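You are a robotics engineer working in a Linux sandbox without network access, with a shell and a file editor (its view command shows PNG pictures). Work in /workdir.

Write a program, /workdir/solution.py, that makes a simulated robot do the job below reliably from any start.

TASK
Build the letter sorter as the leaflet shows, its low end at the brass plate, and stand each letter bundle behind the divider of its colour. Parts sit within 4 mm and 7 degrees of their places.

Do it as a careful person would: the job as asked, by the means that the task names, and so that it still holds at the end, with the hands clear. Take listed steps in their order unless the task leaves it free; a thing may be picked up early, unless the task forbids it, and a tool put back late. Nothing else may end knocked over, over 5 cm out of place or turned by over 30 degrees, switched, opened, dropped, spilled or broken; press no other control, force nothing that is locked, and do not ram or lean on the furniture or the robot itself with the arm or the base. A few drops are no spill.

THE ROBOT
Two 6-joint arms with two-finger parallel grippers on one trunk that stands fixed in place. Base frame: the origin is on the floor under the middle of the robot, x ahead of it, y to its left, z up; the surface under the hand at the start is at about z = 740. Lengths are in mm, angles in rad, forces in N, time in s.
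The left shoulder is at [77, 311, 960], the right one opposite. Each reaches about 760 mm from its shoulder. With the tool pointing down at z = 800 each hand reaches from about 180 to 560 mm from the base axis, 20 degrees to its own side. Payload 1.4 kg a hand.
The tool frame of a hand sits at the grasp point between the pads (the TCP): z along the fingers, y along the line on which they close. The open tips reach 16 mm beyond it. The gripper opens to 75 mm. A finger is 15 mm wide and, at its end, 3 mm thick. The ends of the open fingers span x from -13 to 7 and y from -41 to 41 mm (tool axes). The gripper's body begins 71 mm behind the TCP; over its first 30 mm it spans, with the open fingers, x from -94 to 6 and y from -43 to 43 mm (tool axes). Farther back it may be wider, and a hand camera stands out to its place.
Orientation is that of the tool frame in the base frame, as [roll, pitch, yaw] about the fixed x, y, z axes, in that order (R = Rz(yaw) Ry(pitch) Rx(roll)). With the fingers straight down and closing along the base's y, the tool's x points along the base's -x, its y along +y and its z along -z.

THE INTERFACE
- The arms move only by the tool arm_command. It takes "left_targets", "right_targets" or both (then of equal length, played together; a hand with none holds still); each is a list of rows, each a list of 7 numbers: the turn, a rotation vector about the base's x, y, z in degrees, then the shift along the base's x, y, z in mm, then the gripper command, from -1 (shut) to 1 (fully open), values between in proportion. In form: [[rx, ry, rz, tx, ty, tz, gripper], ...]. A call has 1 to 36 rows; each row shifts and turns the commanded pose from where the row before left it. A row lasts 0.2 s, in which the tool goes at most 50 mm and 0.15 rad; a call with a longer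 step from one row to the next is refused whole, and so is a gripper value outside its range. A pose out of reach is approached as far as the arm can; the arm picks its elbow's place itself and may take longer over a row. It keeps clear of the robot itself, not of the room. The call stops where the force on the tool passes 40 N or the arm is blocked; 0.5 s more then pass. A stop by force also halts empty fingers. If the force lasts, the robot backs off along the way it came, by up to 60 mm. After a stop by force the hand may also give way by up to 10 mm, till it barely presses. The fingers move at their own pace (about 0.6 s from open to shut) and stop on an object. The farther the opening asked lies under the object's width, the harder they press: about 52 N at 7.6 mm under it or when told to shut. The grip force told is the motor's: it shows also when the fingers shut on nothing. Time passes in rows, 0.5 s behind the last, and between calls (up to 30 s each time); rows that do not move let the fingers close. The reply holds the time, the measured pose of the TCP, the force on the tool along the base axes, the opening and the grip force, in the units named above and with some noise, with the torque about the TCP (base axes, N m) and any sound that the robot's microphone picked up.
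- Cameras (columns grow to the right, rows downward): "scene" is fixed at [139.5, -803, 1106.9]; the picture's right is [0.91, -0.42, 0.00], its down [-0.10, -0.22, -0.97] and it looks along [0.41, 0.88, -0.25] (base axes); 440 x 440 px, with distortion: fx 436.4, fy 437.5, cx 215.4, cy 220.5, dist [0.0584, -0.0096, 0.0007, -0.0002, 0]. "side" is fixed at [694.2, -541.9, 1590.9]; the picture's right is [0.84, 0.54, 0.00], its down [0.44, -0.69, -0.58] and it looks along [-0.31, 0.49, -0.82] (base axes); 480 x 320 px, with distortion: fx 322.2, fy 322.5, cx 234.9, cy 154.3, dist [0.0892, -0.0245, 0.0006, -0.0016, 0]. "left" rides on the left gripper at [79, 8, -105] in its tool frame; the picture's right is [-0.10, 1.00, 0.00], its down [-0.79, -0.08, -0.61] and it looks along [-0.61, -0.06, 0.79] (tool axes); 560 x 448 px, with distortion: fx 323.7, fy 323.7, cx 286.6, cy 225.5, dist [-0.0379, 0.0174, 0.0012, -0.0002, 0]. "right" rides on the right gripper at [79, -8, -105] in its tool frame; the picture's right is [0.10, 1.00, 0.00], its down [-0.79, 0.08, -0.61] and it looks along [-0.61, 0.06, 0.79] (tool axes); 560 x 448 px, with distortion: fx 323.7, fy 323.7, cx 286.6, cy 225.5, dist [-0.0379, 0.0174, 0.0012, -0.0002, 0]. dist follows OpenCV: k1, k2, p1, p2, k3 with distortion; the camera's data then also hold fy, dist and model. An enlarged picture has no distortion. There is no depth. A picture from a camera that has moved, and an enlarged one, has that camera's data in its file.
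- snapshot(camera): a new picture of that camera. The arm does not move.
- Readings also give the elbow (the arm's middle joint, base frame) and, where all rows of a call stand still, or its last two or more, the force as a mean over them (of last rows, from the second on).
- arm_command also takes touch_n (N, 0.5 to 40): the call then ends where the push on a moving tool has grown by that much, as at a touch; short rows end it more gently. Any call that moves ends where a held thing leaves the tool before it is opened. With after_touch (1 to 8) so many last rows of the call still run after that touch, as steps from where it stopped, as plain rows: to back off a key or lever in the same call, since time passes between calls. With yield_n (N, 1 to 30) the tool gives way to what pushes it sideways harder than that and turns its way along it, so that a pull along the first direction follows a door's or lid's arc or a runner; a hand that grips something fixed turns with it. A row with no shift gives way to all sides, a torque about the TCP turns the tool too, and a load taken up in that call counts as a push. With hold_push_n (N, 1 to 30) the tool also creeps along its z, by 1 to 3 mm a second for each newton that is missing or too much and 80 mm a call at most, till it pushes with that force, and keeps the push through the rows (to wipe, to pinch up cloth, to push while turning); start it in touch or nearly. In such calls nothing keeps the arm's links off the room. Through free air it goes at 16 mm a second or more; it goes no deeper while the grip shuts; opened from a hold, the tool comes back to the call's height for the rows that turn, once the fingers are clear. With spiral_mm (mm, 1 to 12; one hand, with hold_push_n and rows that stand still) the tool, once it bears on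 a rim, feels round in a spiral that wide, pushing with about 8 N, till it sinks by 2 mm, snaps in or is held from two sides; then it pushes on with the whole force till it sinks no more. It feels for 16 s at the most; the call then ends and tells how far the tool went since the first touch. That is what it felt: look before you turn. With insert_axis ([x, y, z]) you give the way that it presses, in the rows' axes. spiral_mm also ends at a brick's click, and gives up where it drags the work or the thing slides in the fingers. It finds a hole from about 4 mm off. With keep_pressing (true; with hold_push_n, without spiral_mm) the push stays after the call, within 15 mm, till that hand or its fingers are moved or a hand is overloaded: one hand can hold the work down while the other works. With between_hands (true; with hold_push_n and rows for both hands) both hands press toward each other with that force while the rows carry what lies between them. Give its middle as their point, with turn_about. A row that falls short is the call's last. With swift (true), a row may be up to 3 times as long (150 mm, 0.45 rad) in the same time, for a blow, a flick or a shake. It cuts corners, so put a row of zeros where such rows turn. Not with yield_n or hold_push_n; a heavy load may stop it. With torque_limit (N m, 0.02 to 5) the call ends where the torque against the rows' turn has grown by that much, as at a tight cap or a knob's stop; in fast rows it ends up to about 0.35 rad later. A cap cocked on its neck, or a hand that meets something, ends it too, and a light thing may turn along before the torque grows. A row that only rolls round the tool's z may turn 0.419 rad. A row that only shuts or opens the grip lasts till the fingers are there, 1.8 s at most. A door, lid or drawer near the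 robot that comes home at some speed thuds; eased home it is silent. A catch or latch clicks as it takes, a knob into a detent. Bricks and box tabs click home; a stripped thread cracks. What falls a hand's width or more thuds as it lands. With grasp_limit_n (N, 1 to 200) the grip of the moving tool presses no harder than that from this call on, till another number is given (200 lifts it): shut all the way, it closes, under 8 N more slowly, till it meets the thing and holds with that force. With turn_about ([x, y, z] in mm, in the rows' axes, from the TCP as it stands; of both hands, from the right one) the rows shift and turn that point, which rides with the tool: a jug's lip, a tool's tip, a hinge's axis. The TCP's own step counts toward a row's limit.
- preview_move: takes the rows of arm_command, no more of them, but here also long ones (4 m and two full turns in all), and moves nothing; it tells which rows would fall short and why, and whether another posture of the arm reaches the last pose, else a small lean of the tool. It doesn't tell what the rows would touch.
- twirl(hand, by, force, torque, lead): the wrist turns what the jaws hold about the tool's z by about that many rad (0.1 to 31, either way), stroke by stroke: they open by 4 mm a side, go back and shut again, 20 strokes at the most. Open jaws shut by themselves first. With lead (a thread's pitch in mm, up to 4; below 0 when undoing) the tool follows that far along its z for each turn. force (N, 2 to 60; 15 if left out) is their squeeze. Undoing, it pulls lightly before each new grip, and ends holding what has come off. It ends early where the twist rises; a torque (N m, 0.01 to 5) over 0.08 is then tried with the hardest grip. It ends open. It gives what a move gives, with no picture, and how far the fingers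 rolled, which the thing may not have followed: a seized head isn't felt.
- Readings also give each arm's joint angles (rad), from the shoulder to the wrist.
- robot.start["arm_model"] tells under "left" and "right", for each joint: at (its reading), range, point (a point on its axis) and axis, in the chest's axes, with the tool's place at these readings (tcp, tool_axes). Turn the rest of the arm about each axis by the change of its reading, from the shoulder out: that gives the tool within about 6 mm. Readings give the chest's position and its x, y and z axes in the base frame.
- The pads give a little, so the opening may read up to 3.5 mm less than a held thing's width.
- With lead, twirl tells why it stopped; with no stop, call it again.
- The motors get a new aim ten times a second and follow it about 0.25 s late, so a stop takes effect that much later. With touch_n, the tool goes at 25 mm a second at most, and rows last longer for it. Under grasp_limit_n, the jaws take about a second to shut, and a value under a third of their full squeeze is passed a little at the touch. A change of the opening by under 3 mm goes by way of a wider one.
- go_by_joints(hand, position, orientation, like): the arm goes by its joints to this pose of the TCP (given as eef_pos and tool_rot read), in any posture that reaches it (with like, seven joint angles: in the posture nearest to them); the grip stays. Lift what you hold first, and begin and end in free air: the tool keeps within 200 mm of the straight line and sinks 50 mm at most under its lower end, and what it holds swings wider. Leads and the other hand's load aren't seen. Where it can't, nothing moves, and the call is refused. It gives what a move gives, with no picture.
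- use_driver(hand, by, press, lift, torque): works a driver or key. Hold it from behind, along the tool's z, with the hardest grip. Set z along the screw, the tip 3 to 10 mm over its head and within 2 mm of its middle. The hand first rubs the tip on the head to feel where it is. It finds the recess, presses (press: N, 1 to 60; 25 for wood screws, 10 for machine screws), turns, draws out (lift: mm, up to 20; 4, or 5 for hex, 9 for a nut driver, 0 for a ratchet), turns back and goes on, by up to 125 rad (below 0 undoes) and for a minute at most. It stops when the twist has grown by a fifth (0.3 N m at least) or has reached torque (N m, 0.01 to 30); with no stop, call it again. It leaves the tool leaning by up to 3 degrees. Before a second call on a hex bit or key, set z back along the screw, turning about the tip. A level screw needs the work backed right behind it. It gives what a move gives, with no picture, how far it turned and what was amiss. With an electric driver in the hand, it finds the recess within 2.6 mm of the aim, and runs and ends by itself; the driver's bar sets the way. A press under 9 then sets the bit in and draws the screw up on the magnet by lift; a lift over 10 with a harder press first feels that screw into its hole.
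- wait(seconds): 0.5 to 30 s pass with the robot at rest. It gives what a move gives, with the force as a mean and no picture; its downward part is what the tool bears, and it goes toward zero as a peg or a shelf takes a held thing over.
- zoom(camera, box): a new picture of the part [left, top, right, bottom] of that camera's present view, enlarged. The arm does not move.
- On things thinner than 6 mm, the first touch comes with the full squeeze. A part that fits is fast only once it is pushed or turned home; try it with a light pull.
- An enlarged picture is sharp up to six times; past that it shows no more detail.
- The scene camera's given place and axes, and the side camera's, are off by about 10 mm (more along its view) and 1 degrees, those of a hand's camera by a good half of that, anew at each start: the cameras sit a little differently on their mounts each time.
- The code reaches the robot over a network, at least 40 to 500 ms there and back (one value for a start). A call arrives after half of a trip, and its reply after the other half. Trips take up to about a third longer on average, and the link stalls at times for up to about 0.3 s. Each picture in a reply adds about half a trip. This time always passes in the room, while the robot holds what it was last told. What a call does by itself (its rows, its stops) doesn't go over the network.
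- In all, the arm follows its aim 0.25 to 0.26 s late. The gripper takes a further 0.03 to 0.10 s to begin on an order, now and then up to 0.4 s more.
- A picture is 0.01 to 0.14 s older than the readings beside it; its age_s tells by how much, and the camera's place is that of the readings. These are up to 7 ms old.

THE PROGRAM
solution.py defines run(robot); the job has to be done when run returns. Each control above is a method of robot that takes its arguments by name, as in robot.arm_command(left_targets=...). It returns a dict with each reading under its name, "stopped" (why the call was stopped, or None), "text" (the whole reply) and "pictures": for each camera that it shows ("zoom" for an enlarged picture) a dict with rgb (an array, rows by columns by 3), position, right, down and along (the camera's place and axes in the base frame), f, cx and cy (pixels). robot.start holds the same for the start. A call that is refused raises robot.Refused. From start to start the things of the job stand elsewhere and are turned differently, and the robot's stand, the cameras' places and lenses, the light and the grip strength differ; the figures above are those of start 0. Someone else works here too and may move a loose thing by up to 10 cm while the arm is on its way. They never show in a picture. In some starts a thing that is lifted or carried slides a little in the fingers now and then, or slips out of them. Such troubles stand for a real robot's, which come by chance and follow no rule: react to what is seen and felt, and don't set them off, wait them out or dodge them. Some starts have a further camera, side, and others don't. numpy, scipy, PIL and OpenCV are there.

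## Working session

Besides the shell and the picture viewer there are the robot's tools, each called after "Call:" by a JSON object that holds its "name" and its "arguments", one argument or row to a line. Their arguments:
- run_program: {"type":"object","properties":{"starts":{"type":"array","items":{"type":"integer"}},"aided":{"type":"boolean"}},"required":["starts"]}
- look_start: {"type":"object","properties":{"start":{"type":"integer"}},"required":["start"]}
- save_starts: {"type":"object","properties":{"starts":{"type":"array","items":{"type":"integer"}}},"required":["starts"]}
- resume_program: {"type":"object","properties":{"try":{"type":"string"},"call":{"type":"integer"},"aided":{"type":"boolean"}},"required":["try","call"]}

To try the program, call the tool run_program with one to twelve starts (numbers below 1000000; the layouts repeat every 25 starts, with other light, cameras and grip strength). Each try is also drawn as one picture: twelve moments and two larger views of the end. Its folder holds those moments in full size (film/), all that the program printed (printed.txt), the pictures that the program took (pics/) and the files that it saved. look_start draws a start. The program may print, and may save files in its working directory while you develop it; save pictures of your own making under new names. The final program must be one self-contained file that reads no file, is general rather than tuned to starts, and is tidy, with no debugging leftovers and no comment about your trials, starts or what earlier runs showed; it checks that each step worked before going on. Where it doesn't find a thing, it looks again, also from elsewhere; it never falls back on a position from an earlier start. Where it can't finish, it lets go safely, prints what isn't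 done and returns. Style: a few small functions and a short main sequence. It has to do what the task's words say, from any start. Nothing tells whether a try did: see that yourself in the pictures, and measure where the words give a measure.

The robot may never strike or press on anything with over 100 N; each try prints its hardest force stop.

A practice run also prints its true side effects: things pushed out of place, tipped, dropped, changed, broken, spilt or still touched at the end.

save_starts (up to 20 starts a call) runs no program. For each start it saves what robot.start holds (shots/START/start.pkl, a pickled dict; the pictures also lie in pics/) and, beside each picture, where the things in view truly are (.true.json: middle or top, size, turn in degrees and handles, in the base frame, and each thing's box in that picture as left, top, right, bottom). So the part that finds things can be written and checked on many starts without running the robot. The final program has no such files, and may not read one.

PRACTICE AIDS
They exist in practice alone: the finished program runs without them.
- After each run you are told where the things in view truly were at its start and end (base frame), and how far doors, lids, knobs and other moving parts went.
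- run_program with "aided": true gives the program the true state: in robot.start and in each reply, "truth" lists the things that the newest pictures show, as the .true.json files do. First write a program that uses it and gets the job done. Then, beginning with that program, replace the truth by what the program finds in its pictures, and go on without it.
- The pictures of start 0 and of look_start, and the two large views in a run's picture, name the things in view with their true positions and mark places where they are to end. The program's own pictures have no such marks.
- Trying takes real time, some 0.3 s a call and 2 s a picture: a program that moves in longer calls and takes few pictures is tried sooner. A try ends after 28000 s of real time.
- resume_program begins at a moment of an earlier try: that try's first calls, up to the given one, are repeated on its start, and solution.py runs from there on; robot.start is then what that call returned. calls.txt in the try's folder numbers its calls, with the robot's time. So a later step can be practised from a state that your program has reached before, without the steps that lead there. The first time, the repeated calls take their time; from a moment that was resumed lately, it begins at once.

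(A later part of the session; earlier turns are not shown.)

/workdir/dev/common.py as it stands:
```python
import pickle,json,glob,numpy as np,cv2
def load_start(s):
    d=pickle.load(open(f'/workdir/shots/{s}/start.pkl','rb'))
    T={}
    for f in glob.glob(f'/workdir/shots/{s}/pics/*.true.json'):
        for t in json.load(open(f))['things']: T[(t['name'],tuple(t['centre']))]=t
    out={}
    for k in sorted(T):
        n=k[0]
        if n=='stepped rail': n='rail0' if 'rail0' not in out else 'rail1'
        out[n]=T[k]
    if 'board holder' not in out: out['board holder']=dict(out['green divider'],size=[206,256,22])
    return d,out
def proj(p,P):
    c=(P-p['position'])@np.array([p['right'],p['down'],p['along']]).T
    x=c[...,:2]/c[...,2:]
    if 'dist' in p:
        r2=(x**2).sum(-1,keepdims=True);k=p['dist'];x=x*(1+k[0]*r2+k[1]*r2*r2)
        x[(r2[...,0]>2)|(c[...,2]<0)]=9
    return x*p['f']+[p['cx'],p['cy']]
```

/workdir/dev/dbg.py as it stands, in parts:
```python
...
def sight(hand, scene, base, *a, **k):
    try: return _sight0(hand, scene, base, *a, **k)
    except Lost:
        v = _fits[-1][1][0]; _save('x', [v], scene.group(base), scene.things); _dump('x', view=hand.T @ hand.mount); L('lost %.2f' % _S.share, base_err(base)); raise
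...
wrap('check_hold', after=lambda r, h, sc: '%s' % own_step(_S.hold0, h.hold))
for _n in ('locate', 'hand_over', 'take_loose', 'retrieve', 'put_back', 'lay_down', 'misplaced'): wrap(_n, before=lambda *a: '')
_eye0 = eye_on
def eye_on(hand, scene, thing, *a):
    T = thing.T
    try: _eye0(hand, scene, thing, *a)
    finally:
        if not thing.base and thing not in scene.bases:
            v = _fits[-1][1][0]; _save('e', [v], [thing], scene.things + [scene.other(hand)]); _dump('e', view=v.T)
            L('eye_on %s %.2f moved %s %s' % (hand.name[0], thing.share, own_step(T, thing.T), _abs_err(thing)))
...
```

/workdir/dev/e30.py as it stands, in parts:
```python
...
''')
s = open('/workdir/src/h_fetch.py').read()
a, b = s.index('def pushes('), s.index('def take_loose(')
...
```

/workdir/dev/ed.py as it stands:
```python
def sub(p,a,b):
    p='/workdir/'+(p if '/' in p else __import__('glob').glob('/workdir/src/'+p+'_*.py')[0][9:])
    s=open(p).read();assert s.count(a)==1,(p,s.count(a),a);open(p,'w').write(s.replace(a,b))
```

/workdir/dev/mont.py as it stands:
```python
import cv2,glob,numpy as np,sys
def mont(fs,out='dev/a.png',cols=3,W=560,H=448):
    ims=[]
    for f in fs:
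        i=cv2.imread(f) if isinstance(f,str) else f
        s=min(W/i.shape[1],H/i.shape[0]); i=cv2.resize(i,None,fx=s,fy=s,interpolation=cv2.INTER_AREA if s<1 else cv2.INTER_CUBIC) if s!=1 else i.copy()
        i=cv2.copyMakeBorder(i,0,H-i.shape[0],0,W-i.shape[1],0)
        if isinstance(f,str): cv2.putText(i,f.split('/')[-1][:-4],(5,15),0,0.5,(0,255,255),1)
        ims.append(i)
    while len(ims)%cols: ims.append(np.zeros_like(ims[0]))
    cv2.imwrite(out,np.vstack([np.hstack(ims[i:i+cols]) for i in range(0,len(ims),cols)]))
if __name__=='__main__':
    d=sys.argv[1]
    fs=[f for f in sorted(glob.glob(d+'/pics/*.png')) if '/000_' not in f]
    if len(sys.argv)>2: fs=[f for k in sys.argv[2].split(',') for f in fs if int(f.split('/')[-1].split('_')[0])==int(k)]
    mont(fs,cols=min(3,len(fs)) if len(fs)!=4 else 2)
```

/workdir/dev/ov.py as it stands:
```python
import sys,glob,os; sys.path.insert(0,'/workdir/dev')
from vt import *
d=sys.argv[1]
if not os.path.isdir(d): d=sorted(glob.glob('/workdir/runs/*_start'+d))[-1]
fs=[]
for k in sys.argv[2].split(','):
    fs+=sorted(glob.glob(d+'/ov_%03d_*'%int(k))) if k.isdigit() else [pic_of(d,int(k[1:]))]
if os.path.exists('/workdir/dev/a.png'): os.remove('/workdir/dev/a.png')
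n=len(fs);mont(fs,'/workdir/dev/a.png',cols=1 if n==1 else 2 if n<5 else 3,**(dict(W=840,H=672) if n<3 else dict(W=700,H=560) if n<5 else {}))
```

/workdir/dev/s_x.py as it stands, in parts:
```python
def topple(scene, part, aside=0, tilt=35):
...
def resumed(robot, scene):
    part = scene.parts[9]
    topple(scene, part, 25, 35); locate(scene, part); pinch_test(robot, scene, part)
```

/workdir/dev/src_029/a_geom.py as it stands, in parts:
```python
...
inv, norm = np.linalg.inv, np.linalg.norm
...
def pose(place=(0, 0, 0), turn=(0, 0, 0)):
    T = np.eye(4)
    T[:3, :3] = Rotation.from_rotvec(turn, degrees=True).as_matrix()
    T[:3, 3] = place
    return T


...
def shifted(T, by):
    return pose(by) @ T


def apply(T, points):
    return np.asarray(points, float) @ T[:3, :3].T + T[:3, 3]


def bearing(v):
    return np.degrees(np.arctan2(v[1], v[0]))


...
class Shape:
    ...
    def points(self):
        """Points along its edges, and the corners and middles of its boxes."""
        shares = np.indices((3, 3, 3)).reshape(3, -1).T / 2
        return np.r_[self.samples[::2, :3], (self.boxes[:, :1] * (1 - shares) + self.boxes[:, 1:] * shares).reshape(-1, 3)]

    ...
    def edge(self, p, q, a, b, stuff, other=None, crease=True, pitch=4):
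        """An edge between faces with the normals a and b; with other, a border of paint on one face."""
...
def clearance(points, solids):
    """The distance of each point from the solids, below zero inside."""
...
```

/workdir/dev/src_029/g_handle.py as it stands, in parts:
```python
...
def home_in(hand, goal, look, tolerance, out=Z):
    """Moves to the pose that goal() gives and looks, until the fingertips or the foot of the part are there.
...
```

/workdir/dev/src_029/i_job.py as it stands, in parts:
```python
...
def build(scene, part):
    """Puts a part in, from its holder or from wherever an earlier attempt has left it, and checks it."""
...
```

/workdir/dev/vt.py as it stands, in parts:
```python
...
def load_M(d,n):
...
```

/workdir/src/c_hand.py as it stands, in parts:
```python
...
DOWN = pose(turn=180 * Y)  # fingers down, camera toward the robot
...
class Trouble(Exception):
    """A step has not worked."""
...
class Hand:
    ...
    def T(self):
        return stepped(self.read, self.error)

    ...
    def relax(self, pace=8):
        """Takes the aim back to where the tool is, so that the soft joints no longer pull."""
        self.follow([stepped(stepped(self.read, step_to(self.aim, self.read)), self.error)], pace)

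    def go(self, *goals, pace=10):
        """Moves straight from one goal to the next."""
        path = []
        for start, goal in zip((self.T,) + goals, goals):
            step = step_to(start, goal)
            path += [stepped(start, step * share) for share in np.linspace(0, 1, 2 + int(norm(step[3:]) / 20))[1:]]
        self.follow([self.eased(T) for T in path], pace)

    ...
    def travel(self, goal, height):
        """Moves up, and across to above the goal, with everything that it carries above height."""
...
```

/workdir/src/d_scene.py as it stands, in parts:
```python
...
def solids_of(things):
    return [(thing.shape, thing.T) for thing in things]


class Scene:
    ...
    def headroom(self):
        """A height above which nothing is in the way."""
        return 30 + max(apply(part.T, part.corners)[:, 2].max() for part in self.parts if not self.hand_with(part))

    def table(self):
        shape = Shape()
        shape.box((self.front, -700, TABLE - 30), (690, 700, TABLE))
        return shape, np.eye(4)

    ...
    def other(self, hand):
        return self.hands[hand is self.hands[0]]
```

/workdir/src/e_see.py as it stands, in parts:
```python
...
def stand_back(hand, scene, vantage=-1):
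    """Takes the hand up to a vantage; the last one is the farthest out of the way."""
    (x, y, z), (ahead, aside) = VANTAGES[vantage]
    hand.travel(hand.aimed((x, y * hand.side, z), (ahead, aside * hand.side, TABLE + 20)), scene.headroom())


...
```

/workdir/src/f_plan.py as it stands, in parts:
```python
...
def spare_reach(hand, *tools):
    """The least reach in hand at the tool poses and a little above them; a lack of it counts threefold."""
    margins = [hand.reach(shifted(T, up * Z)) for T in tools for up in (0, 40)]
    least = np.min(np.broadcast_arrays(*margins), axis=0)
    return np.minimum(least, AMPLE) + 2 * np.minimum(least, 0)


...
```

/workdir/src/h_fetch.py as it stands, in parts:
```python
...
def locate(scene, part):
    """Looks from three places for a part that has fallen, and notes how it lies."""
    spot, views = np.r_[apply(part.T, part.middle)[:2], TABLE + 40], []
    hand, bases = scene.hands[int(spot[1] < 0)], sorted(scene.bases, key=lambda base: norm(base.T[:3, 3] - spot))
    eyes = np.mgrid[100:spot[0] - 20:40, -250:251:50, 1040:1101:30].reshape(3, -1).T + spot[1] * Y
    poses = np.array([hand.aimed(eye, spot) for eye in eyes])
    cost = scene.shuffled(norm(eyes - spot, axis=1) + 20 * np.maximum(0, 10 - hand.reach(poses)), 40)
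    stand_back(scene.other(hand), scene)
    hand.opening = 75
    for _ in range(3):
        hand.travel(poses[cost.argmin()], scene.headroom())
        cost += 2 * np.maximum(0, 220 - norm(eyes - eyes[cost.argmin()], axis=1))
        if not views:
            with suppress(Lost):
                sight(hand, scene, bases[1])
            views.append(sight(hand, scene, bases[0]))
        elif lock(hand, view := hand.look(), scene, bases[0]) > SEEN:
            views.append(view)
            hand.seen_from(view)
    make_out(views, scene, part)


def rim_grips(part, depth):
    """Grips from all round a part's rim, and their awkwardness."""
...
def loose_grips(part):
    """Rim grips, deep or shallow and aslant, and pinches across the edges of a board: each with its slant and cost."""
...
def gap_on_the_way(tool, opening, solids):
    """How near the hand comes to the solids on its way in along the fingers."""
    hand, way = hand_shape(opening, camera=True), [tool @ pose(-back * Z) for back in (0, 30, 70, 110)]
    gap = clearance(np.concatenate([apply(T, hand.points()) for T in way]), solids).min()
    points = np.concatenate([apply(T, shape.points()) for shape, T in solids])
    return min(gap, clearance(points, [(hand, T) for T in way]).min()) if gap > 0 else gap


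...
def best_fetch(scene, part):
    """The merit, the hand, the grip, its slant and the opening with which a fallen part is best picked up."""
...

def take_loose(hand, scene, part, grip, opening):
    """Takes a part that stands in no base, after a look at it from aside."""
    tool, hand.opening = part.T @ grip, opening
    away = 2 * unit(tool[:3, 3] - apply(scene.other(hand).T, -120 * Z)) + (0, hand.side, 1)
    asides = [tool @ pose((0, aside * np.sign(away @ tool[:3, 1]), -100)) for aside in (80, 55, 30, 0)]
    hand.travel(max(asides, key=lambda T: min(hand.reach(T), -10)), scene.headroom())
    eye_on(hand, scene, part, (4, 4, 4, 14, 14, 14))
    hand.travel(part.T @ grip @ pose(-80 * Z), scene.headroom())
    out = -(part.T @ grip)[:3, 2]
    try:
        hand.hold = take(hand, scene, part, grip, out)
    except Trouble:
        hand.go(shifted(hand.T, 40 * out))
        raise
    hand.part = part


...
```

Call:
{"name": "resume_program", "arguments": {
  "try": "030_start135",
  "call": 321
}}

```text
start 135: the program ran to its end; ended at 716 s after 37 calls; force stops 0; side effects: none; picture: runs/032_start135/film.png
truly, at the start (base frame, mm): sorter plinth middle [451.0, 5.0, 752.0], turned -113.0 degrees; stepped rail middle [488.0, 264.0, 797.0], turned -106.0 degrees; stepped rail middle [524.0, 254.0, 797.0], turned -106.0 degrees; green divider middle [417.0, 285.0, 794.0], turned -106.0 degrees; yellow divider middle [311.0, 315.0, 794.0], turned -106.0 degrees; red divider middle [453.0, 275.0, 794.0], turned -106.0 degrees; blue divider middle [346.0, 305.0, 794.0], turned -106.0 degrees; black divider middle [382.0, 295.0, 794.0], turned -106.0 degrees; green letter bundle middle [467.0, -289.0, 793.0], turned -111.0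 degrees; yellow letter bundle middle [359.0, -248.0, 793.0], turned -111.0 degrees; red letter bundle middle [522.0, -309.0, 793.0], turned -111.0 degrees; blue letter bundle middle [413.0, -269.0, 793.0], turned -111.0 degrees; board holder middle [417.0, 285.0, 751.0], turned -106.0 degrees; letter holder middle [440.0, -279.0, 753.0], turned -111.0 degrees
truly, at the end (base frame, mm): sorter plinth middle [365.0, -13.0, 752.0], turned -105.0 degrees; stepped rail middle [352.0, -62.0, 799.0], turned -15.0 degrees; stepped rail middle [378.0, 35.0, 799.0], turned -15.0 degrees; green divider middle [288.0, 7.0, 812.0], turned -105.0 degrees; yellow divider middle [326.0, -3.0, 826.0], turned -105.0 degrees; red divider middle [365.0, -14.0, 840.0], turned -105.0 degrees; blue divider middle [403.0, -23.0, 854.0], turned -105.0 degrees; black divider middle [442.0, -33.0, 868.0], turned -105.0 degrees; green letter bundle middle [415.0, -297.0, 777.0], turned -103.0 degrees; yellow letter bundle middle [359.0, -248.0, 793.0], turned -111.0 degrees; red letter bundle middle [382.0, -19.0, 879.0], turned -105.0 degrees; blue letter bundle middle [424.0, -30.0, 893.0], turned -106.0 degrees; letter holder middle [440.0, -279.0, 753.0], turned -111.0 degrees; board holder middle [417.0, 285.0, 751.0], turned -106.0 degrees; sorter leaflet middle [788.0, -16.0, 873.0], turned -109.0 degrees
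[25, 20, -96, -98, -111, -157, -813, -1018]
62 61.9 0.1
56 56.0 0.1
50 50.0 0.0
44 43.8 0.4
0 0.0 43.8
0.0
0.0
calls 358 t 715.7 cpu 23
```

```bash
cd /workdir; cat > dev/e31.py <<'E'
from ed import sub
sub('h', '''def take_loose(''', '''def tip_over_rim(scene, part):
    """Draws a bundle that lies flat on a base to the base's far rim with the fingertips, where it tips and lifts an edge."""
    middle = apply(part.T, part.middle)
    base = min(scene.bases, key=lambda base: clearance(middle, solids_of([base])))
    way = max((X, -X, Y, -Y), key=lambda way: base.T[0, :3] @ way)
    out, hand = base.T[:3, :3] @ way, scene.hands[int(middle[1] < 0)]
    length = abs(base.size @ way) / 2 + 7 - (middle - base.T[:3, 3]) @ out
    path = apply(part.T, part.shape.points()) + 6 * Z + np.linspace(0, length, 8)[:, None, None] * out
    around = solids_of(thing for thing in scene.things if thing is not part)
    if part.kind != 'bundle' or abs(part.T[2, 1]) < .98 or not 2 < length < 200 or clearance(path, around).min() < 0:
        raise Trouble(f'the {part.name} lies where it cannot be gripped')
    grip = inv(part.T) @ pose(middle - 20 * out + 26 * Z, bearing(out) * Z) @ DOWN
    stand_back(scene.other(hand), scene)
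    hand.opening = 50
    hand.travel(part.T @ grip, scene.headroom())
    home_in(hand, lambda: shifted(part.T @ grip, 25 * Z), lambda: sight(hand, scene, base), 3)
    start = shifted(part.T @ grip, -4 * Z)
    hand.go(start, shifted(start, length * out), pace=5)
    hand.go(shifted(hand.T, 60 * Z), pace=4)
    part.T = shifted(part.T, length * out)


def take_loose(''')
sub('h', '''    locate(scene, part)
    if not part.base:
        merit, hand, grip, slant, opening = best_fetch(scene, part)
        if merit == -np.inf:
            raise Trouble(f'the {part.name} lies where it cannot be gripped')
        stand_back(scene.other(hand), scene)
        take_loose(hand, scene, part, grip @ slant, opening)
        hand.hold = slant @ hand.hold
''', '''    for _ in range(3):
        locate(scene, part)
        if part.base:
            return
        merit, hand, grip, slant, opening = best_fetch(scene, part)
        if merit > -np.inf:
            stand_back(scene.other(hand), scene)
            take_loose(hand, scene, part, grip @ slant, opening)
            hand.hold = slant @ hand.hold
            return
        tip_over_rim(scene, part)
    raise Trouble(f'the {part.name} lies where it cannot be gripped')
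''')
E
cd dev; python3 e31.py; sed -i "s/'retrieve', 'put_back'/'retrieve', 'tip_over_rim', 'put_back'/" dbg.py; cd ..
cat dev/s_topple.txt > dev/s_x.py; cat >> dev/s_x.py <<'E'
def resumed(robot, scene):
    part = scene.parts[9]
    topple(scene, part, 25, 35); scene.troubles = 1; build(scene, part); stand_back(scene.hands[1], scene)
E
python3 dev/mkres.py runs/030_start135 321 dev/s_x.py
```

```text
1856 solution.py
runs/030_start135/st_321_m.pkl
```

Call:
{"name": "resume_program", "arguments": {
  "try": "030_start135",
  "call": 321,
  "aided": true
}}

```text
start 135: the program ran to its end; ended at 727 s after 30 calls; force stops 0; side effects: none; picture: runs/033_start135/film.png
truly, at the start (base frame, mm): sorter plinth middle [451.0, 5.0, 752.0], turned -113.0 degrees; stepped rail middle [488.0, 264.0, 797.0], turned -106.0 degrees; stepped rail middle [524.0, 254.0, 797.0], turned -106.0 degrees; green divider middle [417.0, 285.0, 794.0], turned -106.0 degrees; yellow divider middle [311.0, 315.0, 794.0], turned -106.0 degrees; red divider middle [453.0, 275.0, 794.0], turned -106.0 degrees; blue divider middle [346.0, 305.0, 794.0], turned -106.0 degrees; black divider middle [382.0, 295.0, 794.0], turned -106.0 degrees; green letter bundle middle [467.0, -289.0, 793.0], turned -111.0 degrees; yellow letter bundle middle [359.0, -248.0, 793.0], turned -111.0 degrees; red letter bundle middle [522.0, -309.0, 793.0], turned -111.0 degrees; blue letter bundle middle [413.0, -269.0, 793.0], turned -111.0 degrees; board holder middle [417.0, 285.0, 751.0], turned -106.0 degrees; letter holder middle [440.0, -279.0, 753.0], turned -111.0 degrees
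truly, at the end (base frame, mm): sorter plinth middle [365.0, -13.0, 752.0], turned -105.0 degrees; stepped rail middle [352.0, -62.0, 799.0], turned -15.0 degrees; stepped rail middle [378.0, 35.0, 799.0], turned -15.0 degrees; green divider middle [288.0, 7.0, 812.0], turned -105.0 degrees; yellow divider middle [326.0, -3.0, 826.0], turned -105.0 degrees; red divider middle [365.0, -14.0, 840.0], turned -105.0 degrees; blue divider middle [403.0, -23.0, 854.0], turned -105.0 degrees; black divider middle [442.0, -33.0, 868.0], turned -105.0 degrees; green letter bundle middle [525.0, -313.0, 777.0], turned -110.0 degrees; yellow letter bundle middle [359.0, -248.0, 793.0], turned -111.0 degrees; red letter bundle middle [382.0, -19.0, 879.0], turned -105.0 degrees; blue letter bundle middle [424.0, -30.0, 893.0], turned -106.0 degrees; letter holder middle [440.0, -279.0, 753.0], turned -111.0 degrees; board holder middle [417.0, 285.0, 751.0], turned -106.0 degrees; sorter leaflet middle [788.0, -16.0, 873.0], turned -109.0 degrees
ase)
<run_path>.Lost: the letter holder is not where it was

calls 351 t 727.0 cpu 37
```

```bash
cd /workdir; sed -n '/ locate/,$p' runs/033_start135/log.txt | grep -v -e ' sight ' | cut -c1-190 | head -70
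```

```text
333  655    locate
334  656     follow l 3 -> [345.8 329.2 1060.3] lag [-0.2 -0.1 0.2 0.3 0.1 -0.6] F [2 0 1]
335  662     follow r 23 -> [444.7 -276.6 985.7] lag [0.4 -0.1 -0.4 0.7 0 1.3] F [1 0 0]
336  662     lost 0.00 err [3.3 0.8] -1.6
338  667     follow r 20 -> [450.4 -348.3 987.4] lag [0.2 -0.5 0.2 -0.5 0.6 -1.2] F [-2 1 -1]
340  671     follow r 12 -> [294.2 -317.3 983.9] lag [-0.1 0.1 0 0.7 -2.5 0.2] F [0 0 -1]
341  671     make_out 3
341  671     make_out None mid [442.9 -276 776.8] y [0.1 0.1 10] z [-9.2 3.9 0] true [437.0, -277.0, 777.0] tilt 90
341  671    best_fetch -inf right at [-52 0 14] z [-3 0 9] y [0 10 0] slant 0.0 open 40 world at [491.6 -240 776] z [-7 7 -0] y [0 0 10] [-1 93 37 91]
341  671    tip_over_rim
342  702     follow l 3 -> [345.9 329.1 1059] lag [-0.1 -0.2 -0.3 0.2 0.2 0.7] F [0 0 -1]
343  705     follow r 11 -> [423 -269.6 987.1] lag [0.1 -0.2 0 0.3 1.3 -1.5] F [-2 -1 -1]
344  710     follow r 9 -> [425.2 -267.6 827.6] lag [0.1 0.4 0.1 -0.7 -0.6 0.2] F [0 0 -0]
346  718     follow r 9 -> [522.1 -310.5 804.5] lag [-1.2 -3.1 0.5 14.9 -5.6 -4.8] F [-3 4 8]
347  722     follow r 4 -> [535.7 -316.5 858.3] lag [0.3 0.2 -0.1 0.1 0.5 2.4] F [-4 1 0]
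347  722    locate
348  723     follow l 3 -> [345.9 329.7 1060] lag [0 0.1 0.1 0.2 -0.4 -0.3] F [-1 0 -0]
349  727     follow r 14 -> [497.2 -282.3 985.1] lag [-0.1 0.2 -0.4 -0.2 0.6 2.8] F [2 0 2]
350  727     lost 0.00 err [3.3 0.8] -1.6
351  727     lost 0.47 err [0.3 1.6] -2.6
351  727     !! locate the letter holder is not where it was
351  727    !! retrieve the letter holder is not where it was
351  727   !! build the letter holder is not where it was
```

```bash
cd /workdir; python3 dev/ov.py runs/033_start135 345,351; grep -e '^345' runs/033_start135/log.txt
```

```text
345  710     sight r letter 0.69 (6 8) e [-2.1 -2.8 -4.5 2.7 1.8 -0.3] err [0.3 1.6] -2.6
```

View /workdir/dev/a.png

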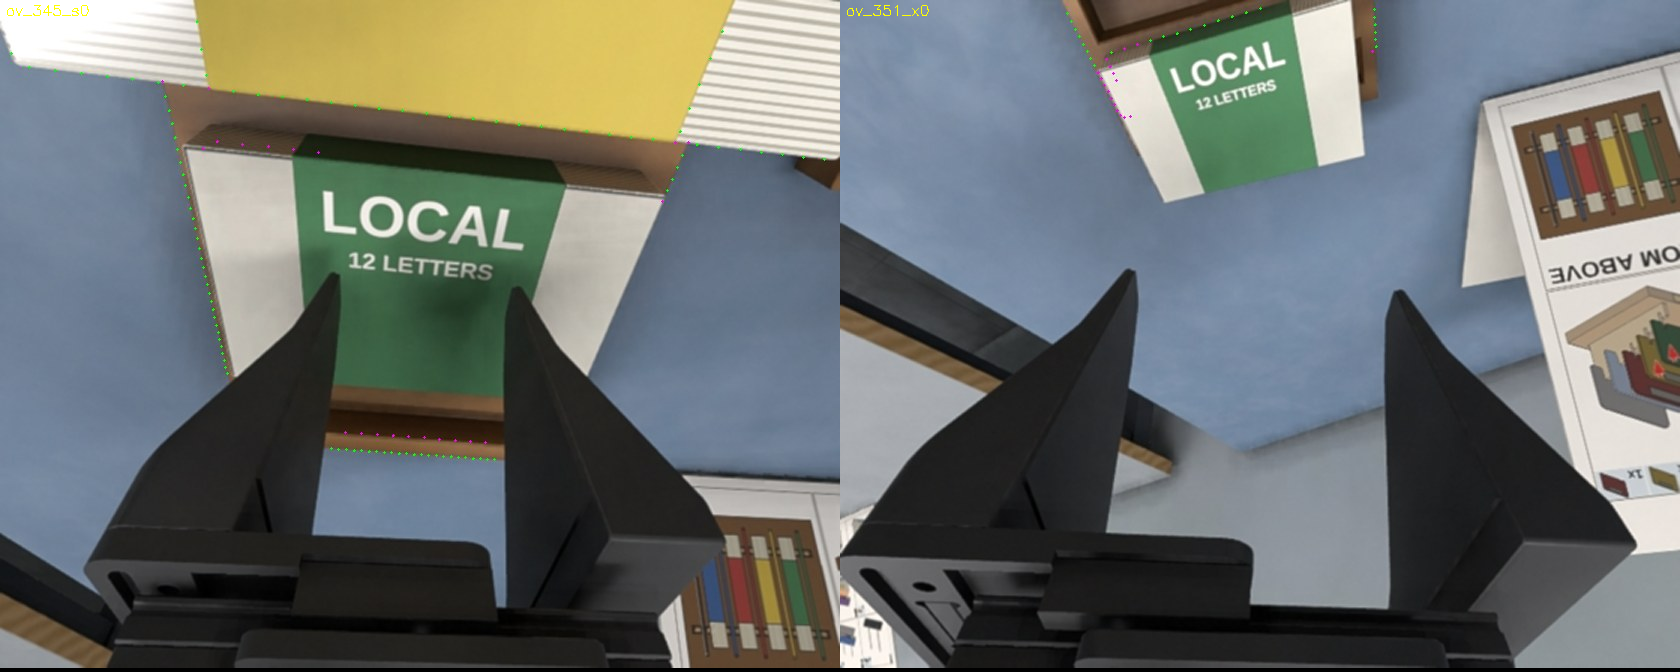

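```bash
cd /workdir; cat > dev/e32.py <<'E'
from ed import sub
s = open('/workdir/src/h_fetch.py').read()
a, b = s.index('def tip_over_rim('), s.index('def take_loose(')
s = s[:a] + '''def to_far_rim(base, part):
    """The shift along a base that takes a part's middle just past the rim that is farthest from the robot."""
    way = max((X, -X, Y, -Y), key=lambda way: base.T[0, :3] @ way)
    length = abs(base.size @ way) / 2 + 7 - apply(inv(base.T) @ part.T, part.middle) @ way
    return base.T[:3, :3] @ way, length


def tip_over_rim(scene, part):
    """Draws a bundle that lies flat on a base to the far rim with the fingertips, so that it tips and lifts an edge."""
    middle = apply(part.T, part.middle)
    hand, base = scene.hands[int(middle[1] < 0)], min(scene.bases, key=lambda base: clearance(middle, solids_of([base])))
    out, length = to_far_rim(base, part)
    path = apply(part.T, part.shape.points()) + 6 * Z + np.linspace(0, length, 8)[:, None, None] * out
    around = solids_of(thing for thing in scene.things if thing is not part)
    if part.kind != 'bundle' or abs(part.T[2, 1]) < .98 or length < 2 or clearance(path, around).min() < 0:
        raise Trouble(f'the {part.name} lies where it cannot be gripped')
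    touch = inv(part.T) @ pose(middle - 20 * out + 25 * Z, bearing(out) * Z) @ DOWN
    stand_back(scene.other(hand), scene)
    hand.opening = 50
    hand.travel(part.T @ touch, scene.headroom())
    home_in(hand, lambda: shifted(part.T @ touch, 25 * Z), lambda: sight(hand, scene, base), 3)
    hand.go(part.T @ touch, pace=5)
    try:
        for _ in range(6):
            start = hand.T
            hand.go(shifted(start, min(length, 60) * out - Z), pace=5)
            part.T = shifted(part.T, (hand.T - start)[:3, 3] * (1, 1, 0))
            eye_on(hand, scene, part, (.3, 3, .3, 10, 1, 10))
            if (length := to_far_rim(base, part)[1]) < 3:
                break
    finally:
        hand.relax()
        hand.go(shifted(hand.T, 60 * Z), pace=4)


''' + s[b:]
open('/workdir/src/h_fetch.py', 'w').write(s)
sub('h', '''    eyes = np.mgrid[100:spot[0] - 20:40''', '''    spot[0] = min(spot[0], (spot[0] + bases[0].T[0, 3]) / 2)  # the nearest base has to show too
    eyes = np.mgrid[100:spot[0] - 20:40''')
E
cd dev; python3 e32.py; cd ..; sed -i 's/scene.troubles = 1; build(scene, part)/persist(build, scene, part)/' dev/s_x.py; python3 dev/mkres.py runs/030_start135 321 dev/s_x.py
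```

```text
1870 solution.py
runs/030_start135/st_321_m.pkl
```

Call:
{"name": "resume_program", "arguments": {
  "try": "030_start135",
  "call": 321,
  "aided": true
}}

```text
start 135: the program ran to its end; ended at 1225 s after 147 calls; force stops 0; side effects: none; picture: runs/034_start135/film.png
truly, at the start (base frame, mm): sorter plinth middle [451.0, 5.0, 752.0], turned -113.0 degrees; stepped rail middle [488.0, 264.0, 797.0], turned -106.0 degrees; stepped rail middle [524.0, 254.0, 797.0], turned -106.0 degrees; green divider middle [417.0, 285.0, 794.0], turned -106.0 degrees; yellow divider middle [311.0, 315.0, 794.0], turned -106.0 degrees; red divider middle [453.0, 275.0, 794.0], turned -106.0 degrees; blue divider middle [346.0, 305.0, 794.0], turned -106.0 degrees; black divider middle [382.0, 295.0, 794.0], turned -106.0 degrees; green letter bundle middle [467.0, -289.0, 793.0], turned -111.0 degrees; yellow letter bundle middle [359.0, -248.0, 793.0], turned -111.0 degrees; red letter bundle middle [522.0, -309.0, 793.0], turned -111.0 degrees; blue letter bundle middle [413.0, -269.0, 793.0], turned -111.0 degrees; board holder middle [417.0, 285.0, 751.0], turned -106.0 degrees; letter holder middle [440.0, -279.0, 753.0], turned -111.0 degrees
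truly, at the end (base frame, mm): sorter plinth middle [365.0, -13.0, 752.0], turned -105.0 degrees; stepped rail middle [352.0, -62.0, 799.0], turned -15.0 degrees; stepped rail middle [378.0, 35.0, 799.0], turned -15.0 degrees; green divider middle [288.0, 7.0, 812.0], turned -105.0 degrees; yellow divider middle [326.0, -3.0, 826.0], turned -105.0 degrees; red divider middle [365.0, -14.0, 840.0], turned -105.0 degrees; blue divider middle [403.0, -23.0, 854.0], turned -105.0 degrees; black divider middle [442.0, -33.0, 868.0], turned -105.0 degrees; green letter bundle middle [561.0, -334.0, 769.0], turned -111.0 degrees; yellow letter bundle middle [359.0, -248.0, 793.0], turned -111.0 degrees; red letter bundle middle [382.0, -19.0, 879.0], turned -105.0 degrees; blue letter bundle middle [424.0, -30.0, 893.0], turned -106.0 degrees; letter holder middle [440.0, -279.0, 753.0], turned -111.0 degrees; board holder middle [417.0, 285.0, 751.0], turned -106.0 degrees; sorter leaflet middle [788.0, -16.0, 873.0], turned -109.0 degrees
Trouble: the green bundle is not where it should be.
Trouble: the green bundle is not where it should be.
Trouble: the green bundle is not where it should be.
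Trouble: the green bundle lies where it cannot be gripped.
Trouble: the green bundle lies where it cannot be gripped.
Trouble: the green bundle lies where it cannot be gripped.
Trouble: the green bundle lies where it cannot be gripped.
Trouble: the green bundle lies where it cannot be gripped.
Trouble: the green bundle lies where it cannot be gripped.
Trouble: the green bundle lies where it cannot be gripped.
Trouble: the green bundle lies where it cannot be gripped.
Trouble: the green bundle lies where it cannot be gripped.
>.Trouble: the green bundle lies where it cannot be gripped

calls 468 t 1224.4 cpu 378
```

```bash
cd /workdir; sed -n '/ tip_over/,$p' runs/034_start135/log.txt | grep -v -e ' sight ' | cut -c1-190 | head -60
```

```text
341  671    tip_over_rim
342  702     follow l 3 -> [346.1 329.6 1059.3] lag [-0.1 -0.2 0 0 -0.3 0.4] F [0 0 -1]
343  706     follow r 11 -> [425.1 -273.1 988.3] lag [0.3 0 -0.2 -0.1 0.7 -2.6] F [2 0 -0]
344  710     follow r 10 -> [426.3 -273.3 827] lag [-0.3 0.1 0.2 0.3 0.8 0.1] F [1 1 -0]
346  712     follow r 2 -> [425.4 -273.5 826.5] lag [0.1 0 0.2 1.8 2.1 1.1] F [0 1 0]
348  714     follow r 2 -> [427.6 -270.1 804] lag [0.1 0.2 0.2 0.9 0.3 -0.2] F [1 -2 8]
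349  718     follow r 4 -> [475.7 -289.9 805.1] lag [-0.9 -1.9 0.4 8.2 -3.1 -2.3] F [-4 1 4]
350  718     eye_on r 0.37 moved [0 -0.5 -0.4 0.2 -0.4 7.4] mid [486.4 -297 776.7] y [-0.1 -0.1 10] z [-9.2 4 -0.1] true [453.0, -286.0, 777.0] tilt 90
351  722     follow r 4 -> [544.7 -313.8 802.9] lag [-0.5 1.4 0.2 -5.8 -2.4 -0.8] F [4 0 3]
352  722     eye_on r 0.14 moved [-0.1 0.2 0 3 0.4 15.4] mid [540.1 -317.3 777.1] y [-0.1 -0.1 10] z [-9.2 3.9 -0] true [491.0, -301.0, 782.0] tilt 77
353  724     follow r 1 -> [546 -313.2 799.6] lag [0 0.2 0 -1.9 -1.4 1.6] F [-2 0 1]
354  728     follow r 4 -> [546.2 -313.3 860.1] lag [0 0.2 -0.1 -3.1 -1.2 1.9] F [1 1 0]
354  728     !! tip_over_rim the green bundle is not where it should be
354  728    !! retrieve the green bundle is not where it should be
354  728   !! build the green bundle is not where it should be
354  728  recover
354  728  build green bundle
354  728   retrieve
354  728    locate
355  729     follow l 3 -> [346.4 328.7 1059.6] lag [-0.1 -0.2 0.1 -0.3 0.6 0.1] F [-2 1 0]
356  734     follow r 16 -> [455.8 -333.9 982.5] lag [-0.3 0.2 0.3 -2 -1.4 4.8] F [2 0 0]
359  740     follow r 20 -> [454.8 -216 986.4] lag [-0.3 -0.4 -0.2 -0.2 -1.2 -0.6] F [1 0 0]
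361  743     follow r 11 -> [325.7 -257.8 1006.8] lag [-0.3 0.2 0.2 0.4 1 0.3] F [0 -1 0]
362  743     make_out 3
362  743     make_out None mid [499.6 -298.6 776.5] y [0 0.1 -10] z [-9.2 3.9 0] true [488.0, -300.0, 777.0] tilt 90
362  743    best_fetch -inf right at [-52 0 14] z [-3 0 9] y [0 10 0] slant 0.0 open 40 world at [508.2 -358.5 776.2] z [-10 0 -0] y [0 0 -10] [-10 93 -12 -90]
362  743    tip_over_rim
363  774     follow l 3 -> [345.7 329.8 1059.1] lag [0.2 0 -0.3 0.4 -0.5 0.6] F [2 0 0]
364  778     follow r 13 -> [476.9 -290.8 987.4] lag [0.3 -0.1 -0.3 1.9 0.3 -1] F [-2 0 -1]
365  783     follow r 10 -> [482.6 -290.4 830] lag [-0.2 0.2 0.1 -1.4 -0.4 -3.5] F [0 0 1]
367  784     follow r 2 -> [481.3 -291.2 825.2] lag [-0.5 0 0.3 -1.3 0.3 -1.8] F [-2 -2 1]
369  786     follow r 2 -> [481.1 -289.7 802.6] lag [-0.7 0 0.3 -1.1 -0.6 -2.5] F [-1 0 3]
370  790     follow r 4 -> [539 -312.9 802.8] lag [-0.8 0.5 0.5 -3.7 -0.7 -3.7] F [5 0 6]
371  790     eye_on r 0.19 moved [0 3.3 -0.3 8.6 0 12.3] mid [550.6 -306.8 776.7] y [0 0.1 -10] z [-9 4.4 0] true [499.0, -304.0, 777.0] tilt 90
372  792     follow r 1 -> [540.5 -313.3 803.8] lag [-0.2 0 0.1 -1.9 0.4 -1.3] F [3 1 1]
373  796     follow r 4 -> [539.2 -313.4 862.9] lag [-0.2 0.2 0.3 -1.7 0.6 0.6] F [5 0 -0]
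373  796     !! tip_over_rim the green bundle is not where it should be
373  796    !! retrieve the green bundle is not where it should be
373  796   !! build the green bundle is not where it should be
373  796  recover
373  796  build green bundle
373  796   retrieve
373  796    locate
374  797     follow l 3 -> [346 329 1060.6] lag [0.1 0.3 -0.3 0.1 0.3 -0.9] F [0 0 0]
375  801     follow r 14 -> [458.8 -291.5 984.2] lag [-0.4 0.1 -0.1 -0.7 1 1.5] F [2 -1 1]
376  801     lost 0.00 err [20 5.7] -2.0
378  806     follow r 15 -> [419 -387.7 995.3] lag [0.2 0.2 0.2 -1.8 0.3 -2.2] F [0 -1 0]
380  812     follow r 26 -> [372.7 -149.4 989.4] lag [-0.2 0.1 -0.3 1 -0.7 0.3] F [1 0 0]
381  812     make_out 3
381  812     make_out None mid [511.4 -291.7 776.5] y [0 0 -10] z [-9.1 4.2 0] true [499.0, -304.0, 777.0] tilt 90
381  812    best_fetch -inf right at [-52 0 14] z [-3 0 9] y [0 10 0] slant 0.0 open 40 world at [518 -351.9 776.4] z [-10 1 0] y [0 0 -10] [-11 94 -11 -91]
381  812    tip_over_rim
382  843     follow l 3 -> [346.6 328.9 1059.6] lag [0 0 0.1 -0.5 0.4 0.1] F [-1 -1 -0]
383  847     follow r 15 -> [488.7 -283.8 987.9] lag [0.2 0 0.3 1.6 0.3 -1.1] F [-2 1 -2]
384  851     follow r 10 -> [495.1 -283.3 826.4] lag [0.1 0.3 -0.2 -2.1 -0.6 0] F [0 2 -0]
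386  853     follow r 2 -> [493.8 -285 826.4] lag [0.2 0.3 -0.1 -2.4 1 0.3] F [1 0 0]
388  855     follow r 2 -> [492 -283.6 803.2] lag [-0.3 0.1 -0.1 -1.4 1.2 -1.3] F [2 -2 6]
389  859     follow r 3 -> [534.7 -300.7 803.8] lag [-1.2 -1.5 -0.1 6.6 -3.3 -2.9] F [-1 0 4]
390  859     eye_on r 0.80 moved [-0.3 12.7 -0.7 -1.8 0.6 13.4] mid [546.3 -296.3 775.7] y [0.1 0.1 -10] z [-8 6.1 -0] true [525.0, -316.0, 777.0] tilt 90
391  861     follow r 2 -> [560.5 -311 803.3] lag [-0.7 -0.4 0.1 1.2 -2.1 -2.3] F [-3 1 4]
```

```bash
cd /workdir; wc -l solution.py src/*.py | tail -12; ls runs | tail -5; sed -n '/^391 /,$p' runs/034_start135/log.txt | grep -e eye_on -e 'make_out.*mid' -e best_fetch -e '!! tip' | cut -c1-190 | head -12
```

```text
  1870 solution.py
   247 src/a_geom.py
   198 src/b_vision.py
   167 src/c_hand.py
   101 src/d_scene.py
   220 src/e_see.py
   142 src/f_plan.py
   190 src/g_handle.py
   301 src/h_fetch.py
   114 src/i_job.py
  3550 total
030_start136
031_start135
032_start135
033_start135
034_start135
392  861     eye_on r 0.85 moved [-0.1 1.9 -0.3 -6.2 0.5 21.2] mid [552.7 -297.1 775] y [0.2 0.1 -10] z [-7.8 6.3 -0] true [530.0, -317.0, 777.0] tilt 90
394  863     eye_on r 0.30 moved [0 -8 0.1 5.2 -0.1 0.9] mid [574.1 -306.2 775.1] y [0.1 0.1 -10] z [-8.6 5.2 -0.1] true [544.0, -324.0, 778.0] tilt 61
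396  868     !! tip_over_rim the green bundle is not where it should be
404  882     make_out None mid [578.3 -314 768.7] y [-3.9 1.6 -9.1] z [-8.4 3.5 4.2] true [561.0, -334.0, 769.0] tilt 65
404  882    best_fetch -inf right at [-52 0 14] z [-3 0 9] y [0 10 0] slant 0.0 open 40 world at [584.2 -372.9 756] z [-9 0 4] y [-4 2 -9] [-11 115 -14 -86]
404  882     !! tip_over_rim the green bundle lies where it cannot be gripped
412  925     make_out None mid [574.9 -313.3 768.4] y [3.8 -1.7 9.1] z [-8.4 3.5 4.2] true [561.0, -334.0, 769.0] tilt 65
412  925    best_fetch -inf right at [-52 0 14] z [-3 0 9] y [0 10 0] slant 0.0 open 40 world at [621.2 -276.5 755.9] z [-7 6 4] y [4 -2 9] [-6 121 31 96]
412  925     !! tip_over_rim the green bundle lies where it cannot be gripped
420  969     make_out None mid [571.8 -309.1 768.2] y [3.8 -1.6 9.1] z [-8.3 3.6 4.1] true [561.0, -334.0, 769.0] tilt 65
420  969    best_fetch -inf right at [-52 0 14] z [-3 0 9] y [0 10 0] slant 0.0 open 40 world at [618.3 -272.6 755.3] z [-6 7 4] y [4 -2 9] [-6 120 31 96]
420  969     !! tip_over_rim the green bundle lies where it cannot be gripped
```

```bash
cd /workdir/dev; cat > t33.py <<'E'
from vt import *
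sc,views,S,part=load_M('/workdir/runs/034_start135',404)
h=sc.holders[1]
def tipped(over):
    a=np.degrees(np.arcsin(26/(45+over)))
    sgn=np.sign(h.T[0,1])
    return h.T@pose(turn=(0 if sgn>0 else 180)*Z)@pose((0,112,26),-a*X)@pose((0,over+45,11),90*X)
for over in (3,8,13,19):
    part.T=tipped(over);t=time.time()
    (grips, slants, cost), solids = loose_grips(part), solids_of(sc.things) + [sc.table()]
    tools=part.T@grips@slants;hand=sc.hands[1]
    r=spare_reach(hand,tools,tools@pose(-80*Z));k=np.nonzero(r>0)[0]
    g=np.array([gap_on_the_way(tools[i],40,solids) for i in k])
    print(over,apply(part.T,part.middle),len(k),'%.0fs'%(time.time()-t))
    for j in np.argsort(-g)[:3]: i=k[j];print('   gap %.1f'%g[j],grips[i][:3,3],grips[i][:3,2],slants[i][1,2].round(1),r[i])
    for sl in (0,22,35,45):
      for dp in (2,-4):
        G=rim_grips(part,dp)[0] if dp>0 else rim_grips(part,2)[0]@pose((dp-2)*Z)
        G=G[(G[:,2,2]<-.99)&(abs(G[:,0,3])<12)]
        best=(-9,)
        for s in (sl,-sl):
          for op in (32,40,50,60):
            for g_ in G:
                T=part.T@g_@pose(7*Z,s*X)@pose(-7*Z)
                if T[2,2]<-.2 and spare_reach(hand,T,T@pose(-80*Z))>0: best=max(best,(round(float(gap_on_the_way(T,op,solids)),1),op))
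        print('   s%d d%d'%(sl,dp),best,end='')
    print()
E
python3 t33.py
```

```text
3 [ 570.53 -301.12  773.62] 127 5s
   gap 3.2 [56.  0. 88.] [-0.  0. -1.] 0.4 20.0
   gap 3.2 [56.  0. 88.] [-0.  0. -1.] -0.4 20.0
   gap 3.2 [40.  0. 88.] [-0.  0. -1.] -0.4 20.0
   s0 d2 (2.3, 40)   s0 d-4 (2.3, 50)   s22 d2 (5.3, 50)   s22 d-4 (7.9, 50)   s35 d2 (7.6, 60)   s35 d-4 (7.6, 60)   s45 d2 (3.1, 60)   s45 d-4 (3.1, 60)
8 [ 574.11 -302.64  771.66] 110 5s
   gap 3.2 [40.  0. 88.] [-0.  0. -1.] -0.4 20.0
   gap 3.2 [24.  0. 88.] [-0.  0. -1.] -0.4 20.0
   gap 3.2 [56.  0. 88.] [-0.  0. -1.] -0.4 20.0
   s0 d2 (-6.3, 50)   s0 d-4 (-3.4, 40)   s22 d2 (3.2, 40)   s22 d-4 (3.4, 50)   s35 d2 (3.5, 50)   s35 d-4 (5.6, 60)   s45 d2 (3.1, 60)   s45 d-4 (3.1, 60)
13 [ 577.96 -304.26  770.01] 106 2s
   gap -0.2 [40.  0. 88.] [-0.  0. -1.] 0.4 20.0
   gap -0.2 [40.  0. 88.] [-0.  0. -1.] -0.4 20.0
   gap -0.2 [24.  0. 88.] [-0.  0. -1.] 0.4 20.0
   s0 d2 (-9,)   s0 d-4 (-9,)   s22 d2 (-0.2, 40)   s22 d-4 (2.5, 40)   s35 d2 (0.6, 50)   s35 d-4 (3.3, 50)   s45 d2 (3.0, 60)   s45 d-4 (3.1, 60)
19 [ 582.83 -306.32  768.33] 103 2s
   gap -3.9 [40.  0. 88.] [-0.  0. -1.] 0.4 20.0
   gap -3.9 [40.  0. 88.] [-0.  0. -1.] -0.4 20.0
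   gap -3.9 [24.  0. 88.] [-0.  0. -1.] -0.4 20.0
   s0 d2 (-6.8, 40)   s0 d-4 (-9,)   s22 d2 (-1.1, 32)   s22 d-4 (-0.5, 32)   s35 d2 (-0.9, 40)   s35 d-4 (-0.6, 40)   s45 d2 (-0.4, 50)   s45 d-4 (0.9, 60)
```

```bash
cd /workdir; ls; ls dev | head -80; wc -l src/*; cat dev/build.sh
```

```text
__pycache__
dev
pics
runs
shots
solution.py
src
start0
a.png
b.png
build.sh
cols.npy
common.py
dbg.py
drops.py
drops2.py
dummy.py
e1.py
e2.py
e3.py
e30.py
e31.py
e32.py
e4.py
e5.py
ed.py
fake.py
fin.py
kin_test.py
lib0.py
m_scene0.png
m_scene1.png
m_side0.png
m_side1.png
mkres.py
mont.py
moved.py
ov.py
p1.txt
p2.txt
p_0.txt
p_12.txt
p_18.txt
p_6.txt
quick.py
r1.py
r2.py
r3.py
r4.py
r5.py
r6.py
r7.py
r8.py
rect.py
res.py
s_drop.py
s_pinch.py
s_pinch.txt
s_topple.txt
s_x.py
solution_025.py
src_013
src_020
src_025
src_029
src_mid
store.pkl
study.py
t1.py
t10.py
t11.py
t12.py
t13.py
t14.py
t15.py
t16.py
t17.py
t18.py
t19.py
t2.py
t20.py
t21.py
t22.py
t3.py
t30.py
t31.py
t32.py
t33.py
  247 src/a_geom.py
  198 src/b_vision.py
  167 src/c_hand.py
  101 src/d_scene.py
  220 src/e_see.py
  142 src/f_plan.py
  190 src/g_handle.py
  301 src/h_fetch.py
  114 src/i_job.py
 1680 total
#!/bin/bash
# usage: build.sh extra files...
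cd /workdir
cat src/[a-z]_*.py > solution.py
for f in "$@"; do echo >> solution.py; echo >> solution.py; cat dev/$f.py >> solution.py; done
python3 -m py_compile solution.py && wc -l solution.py
```

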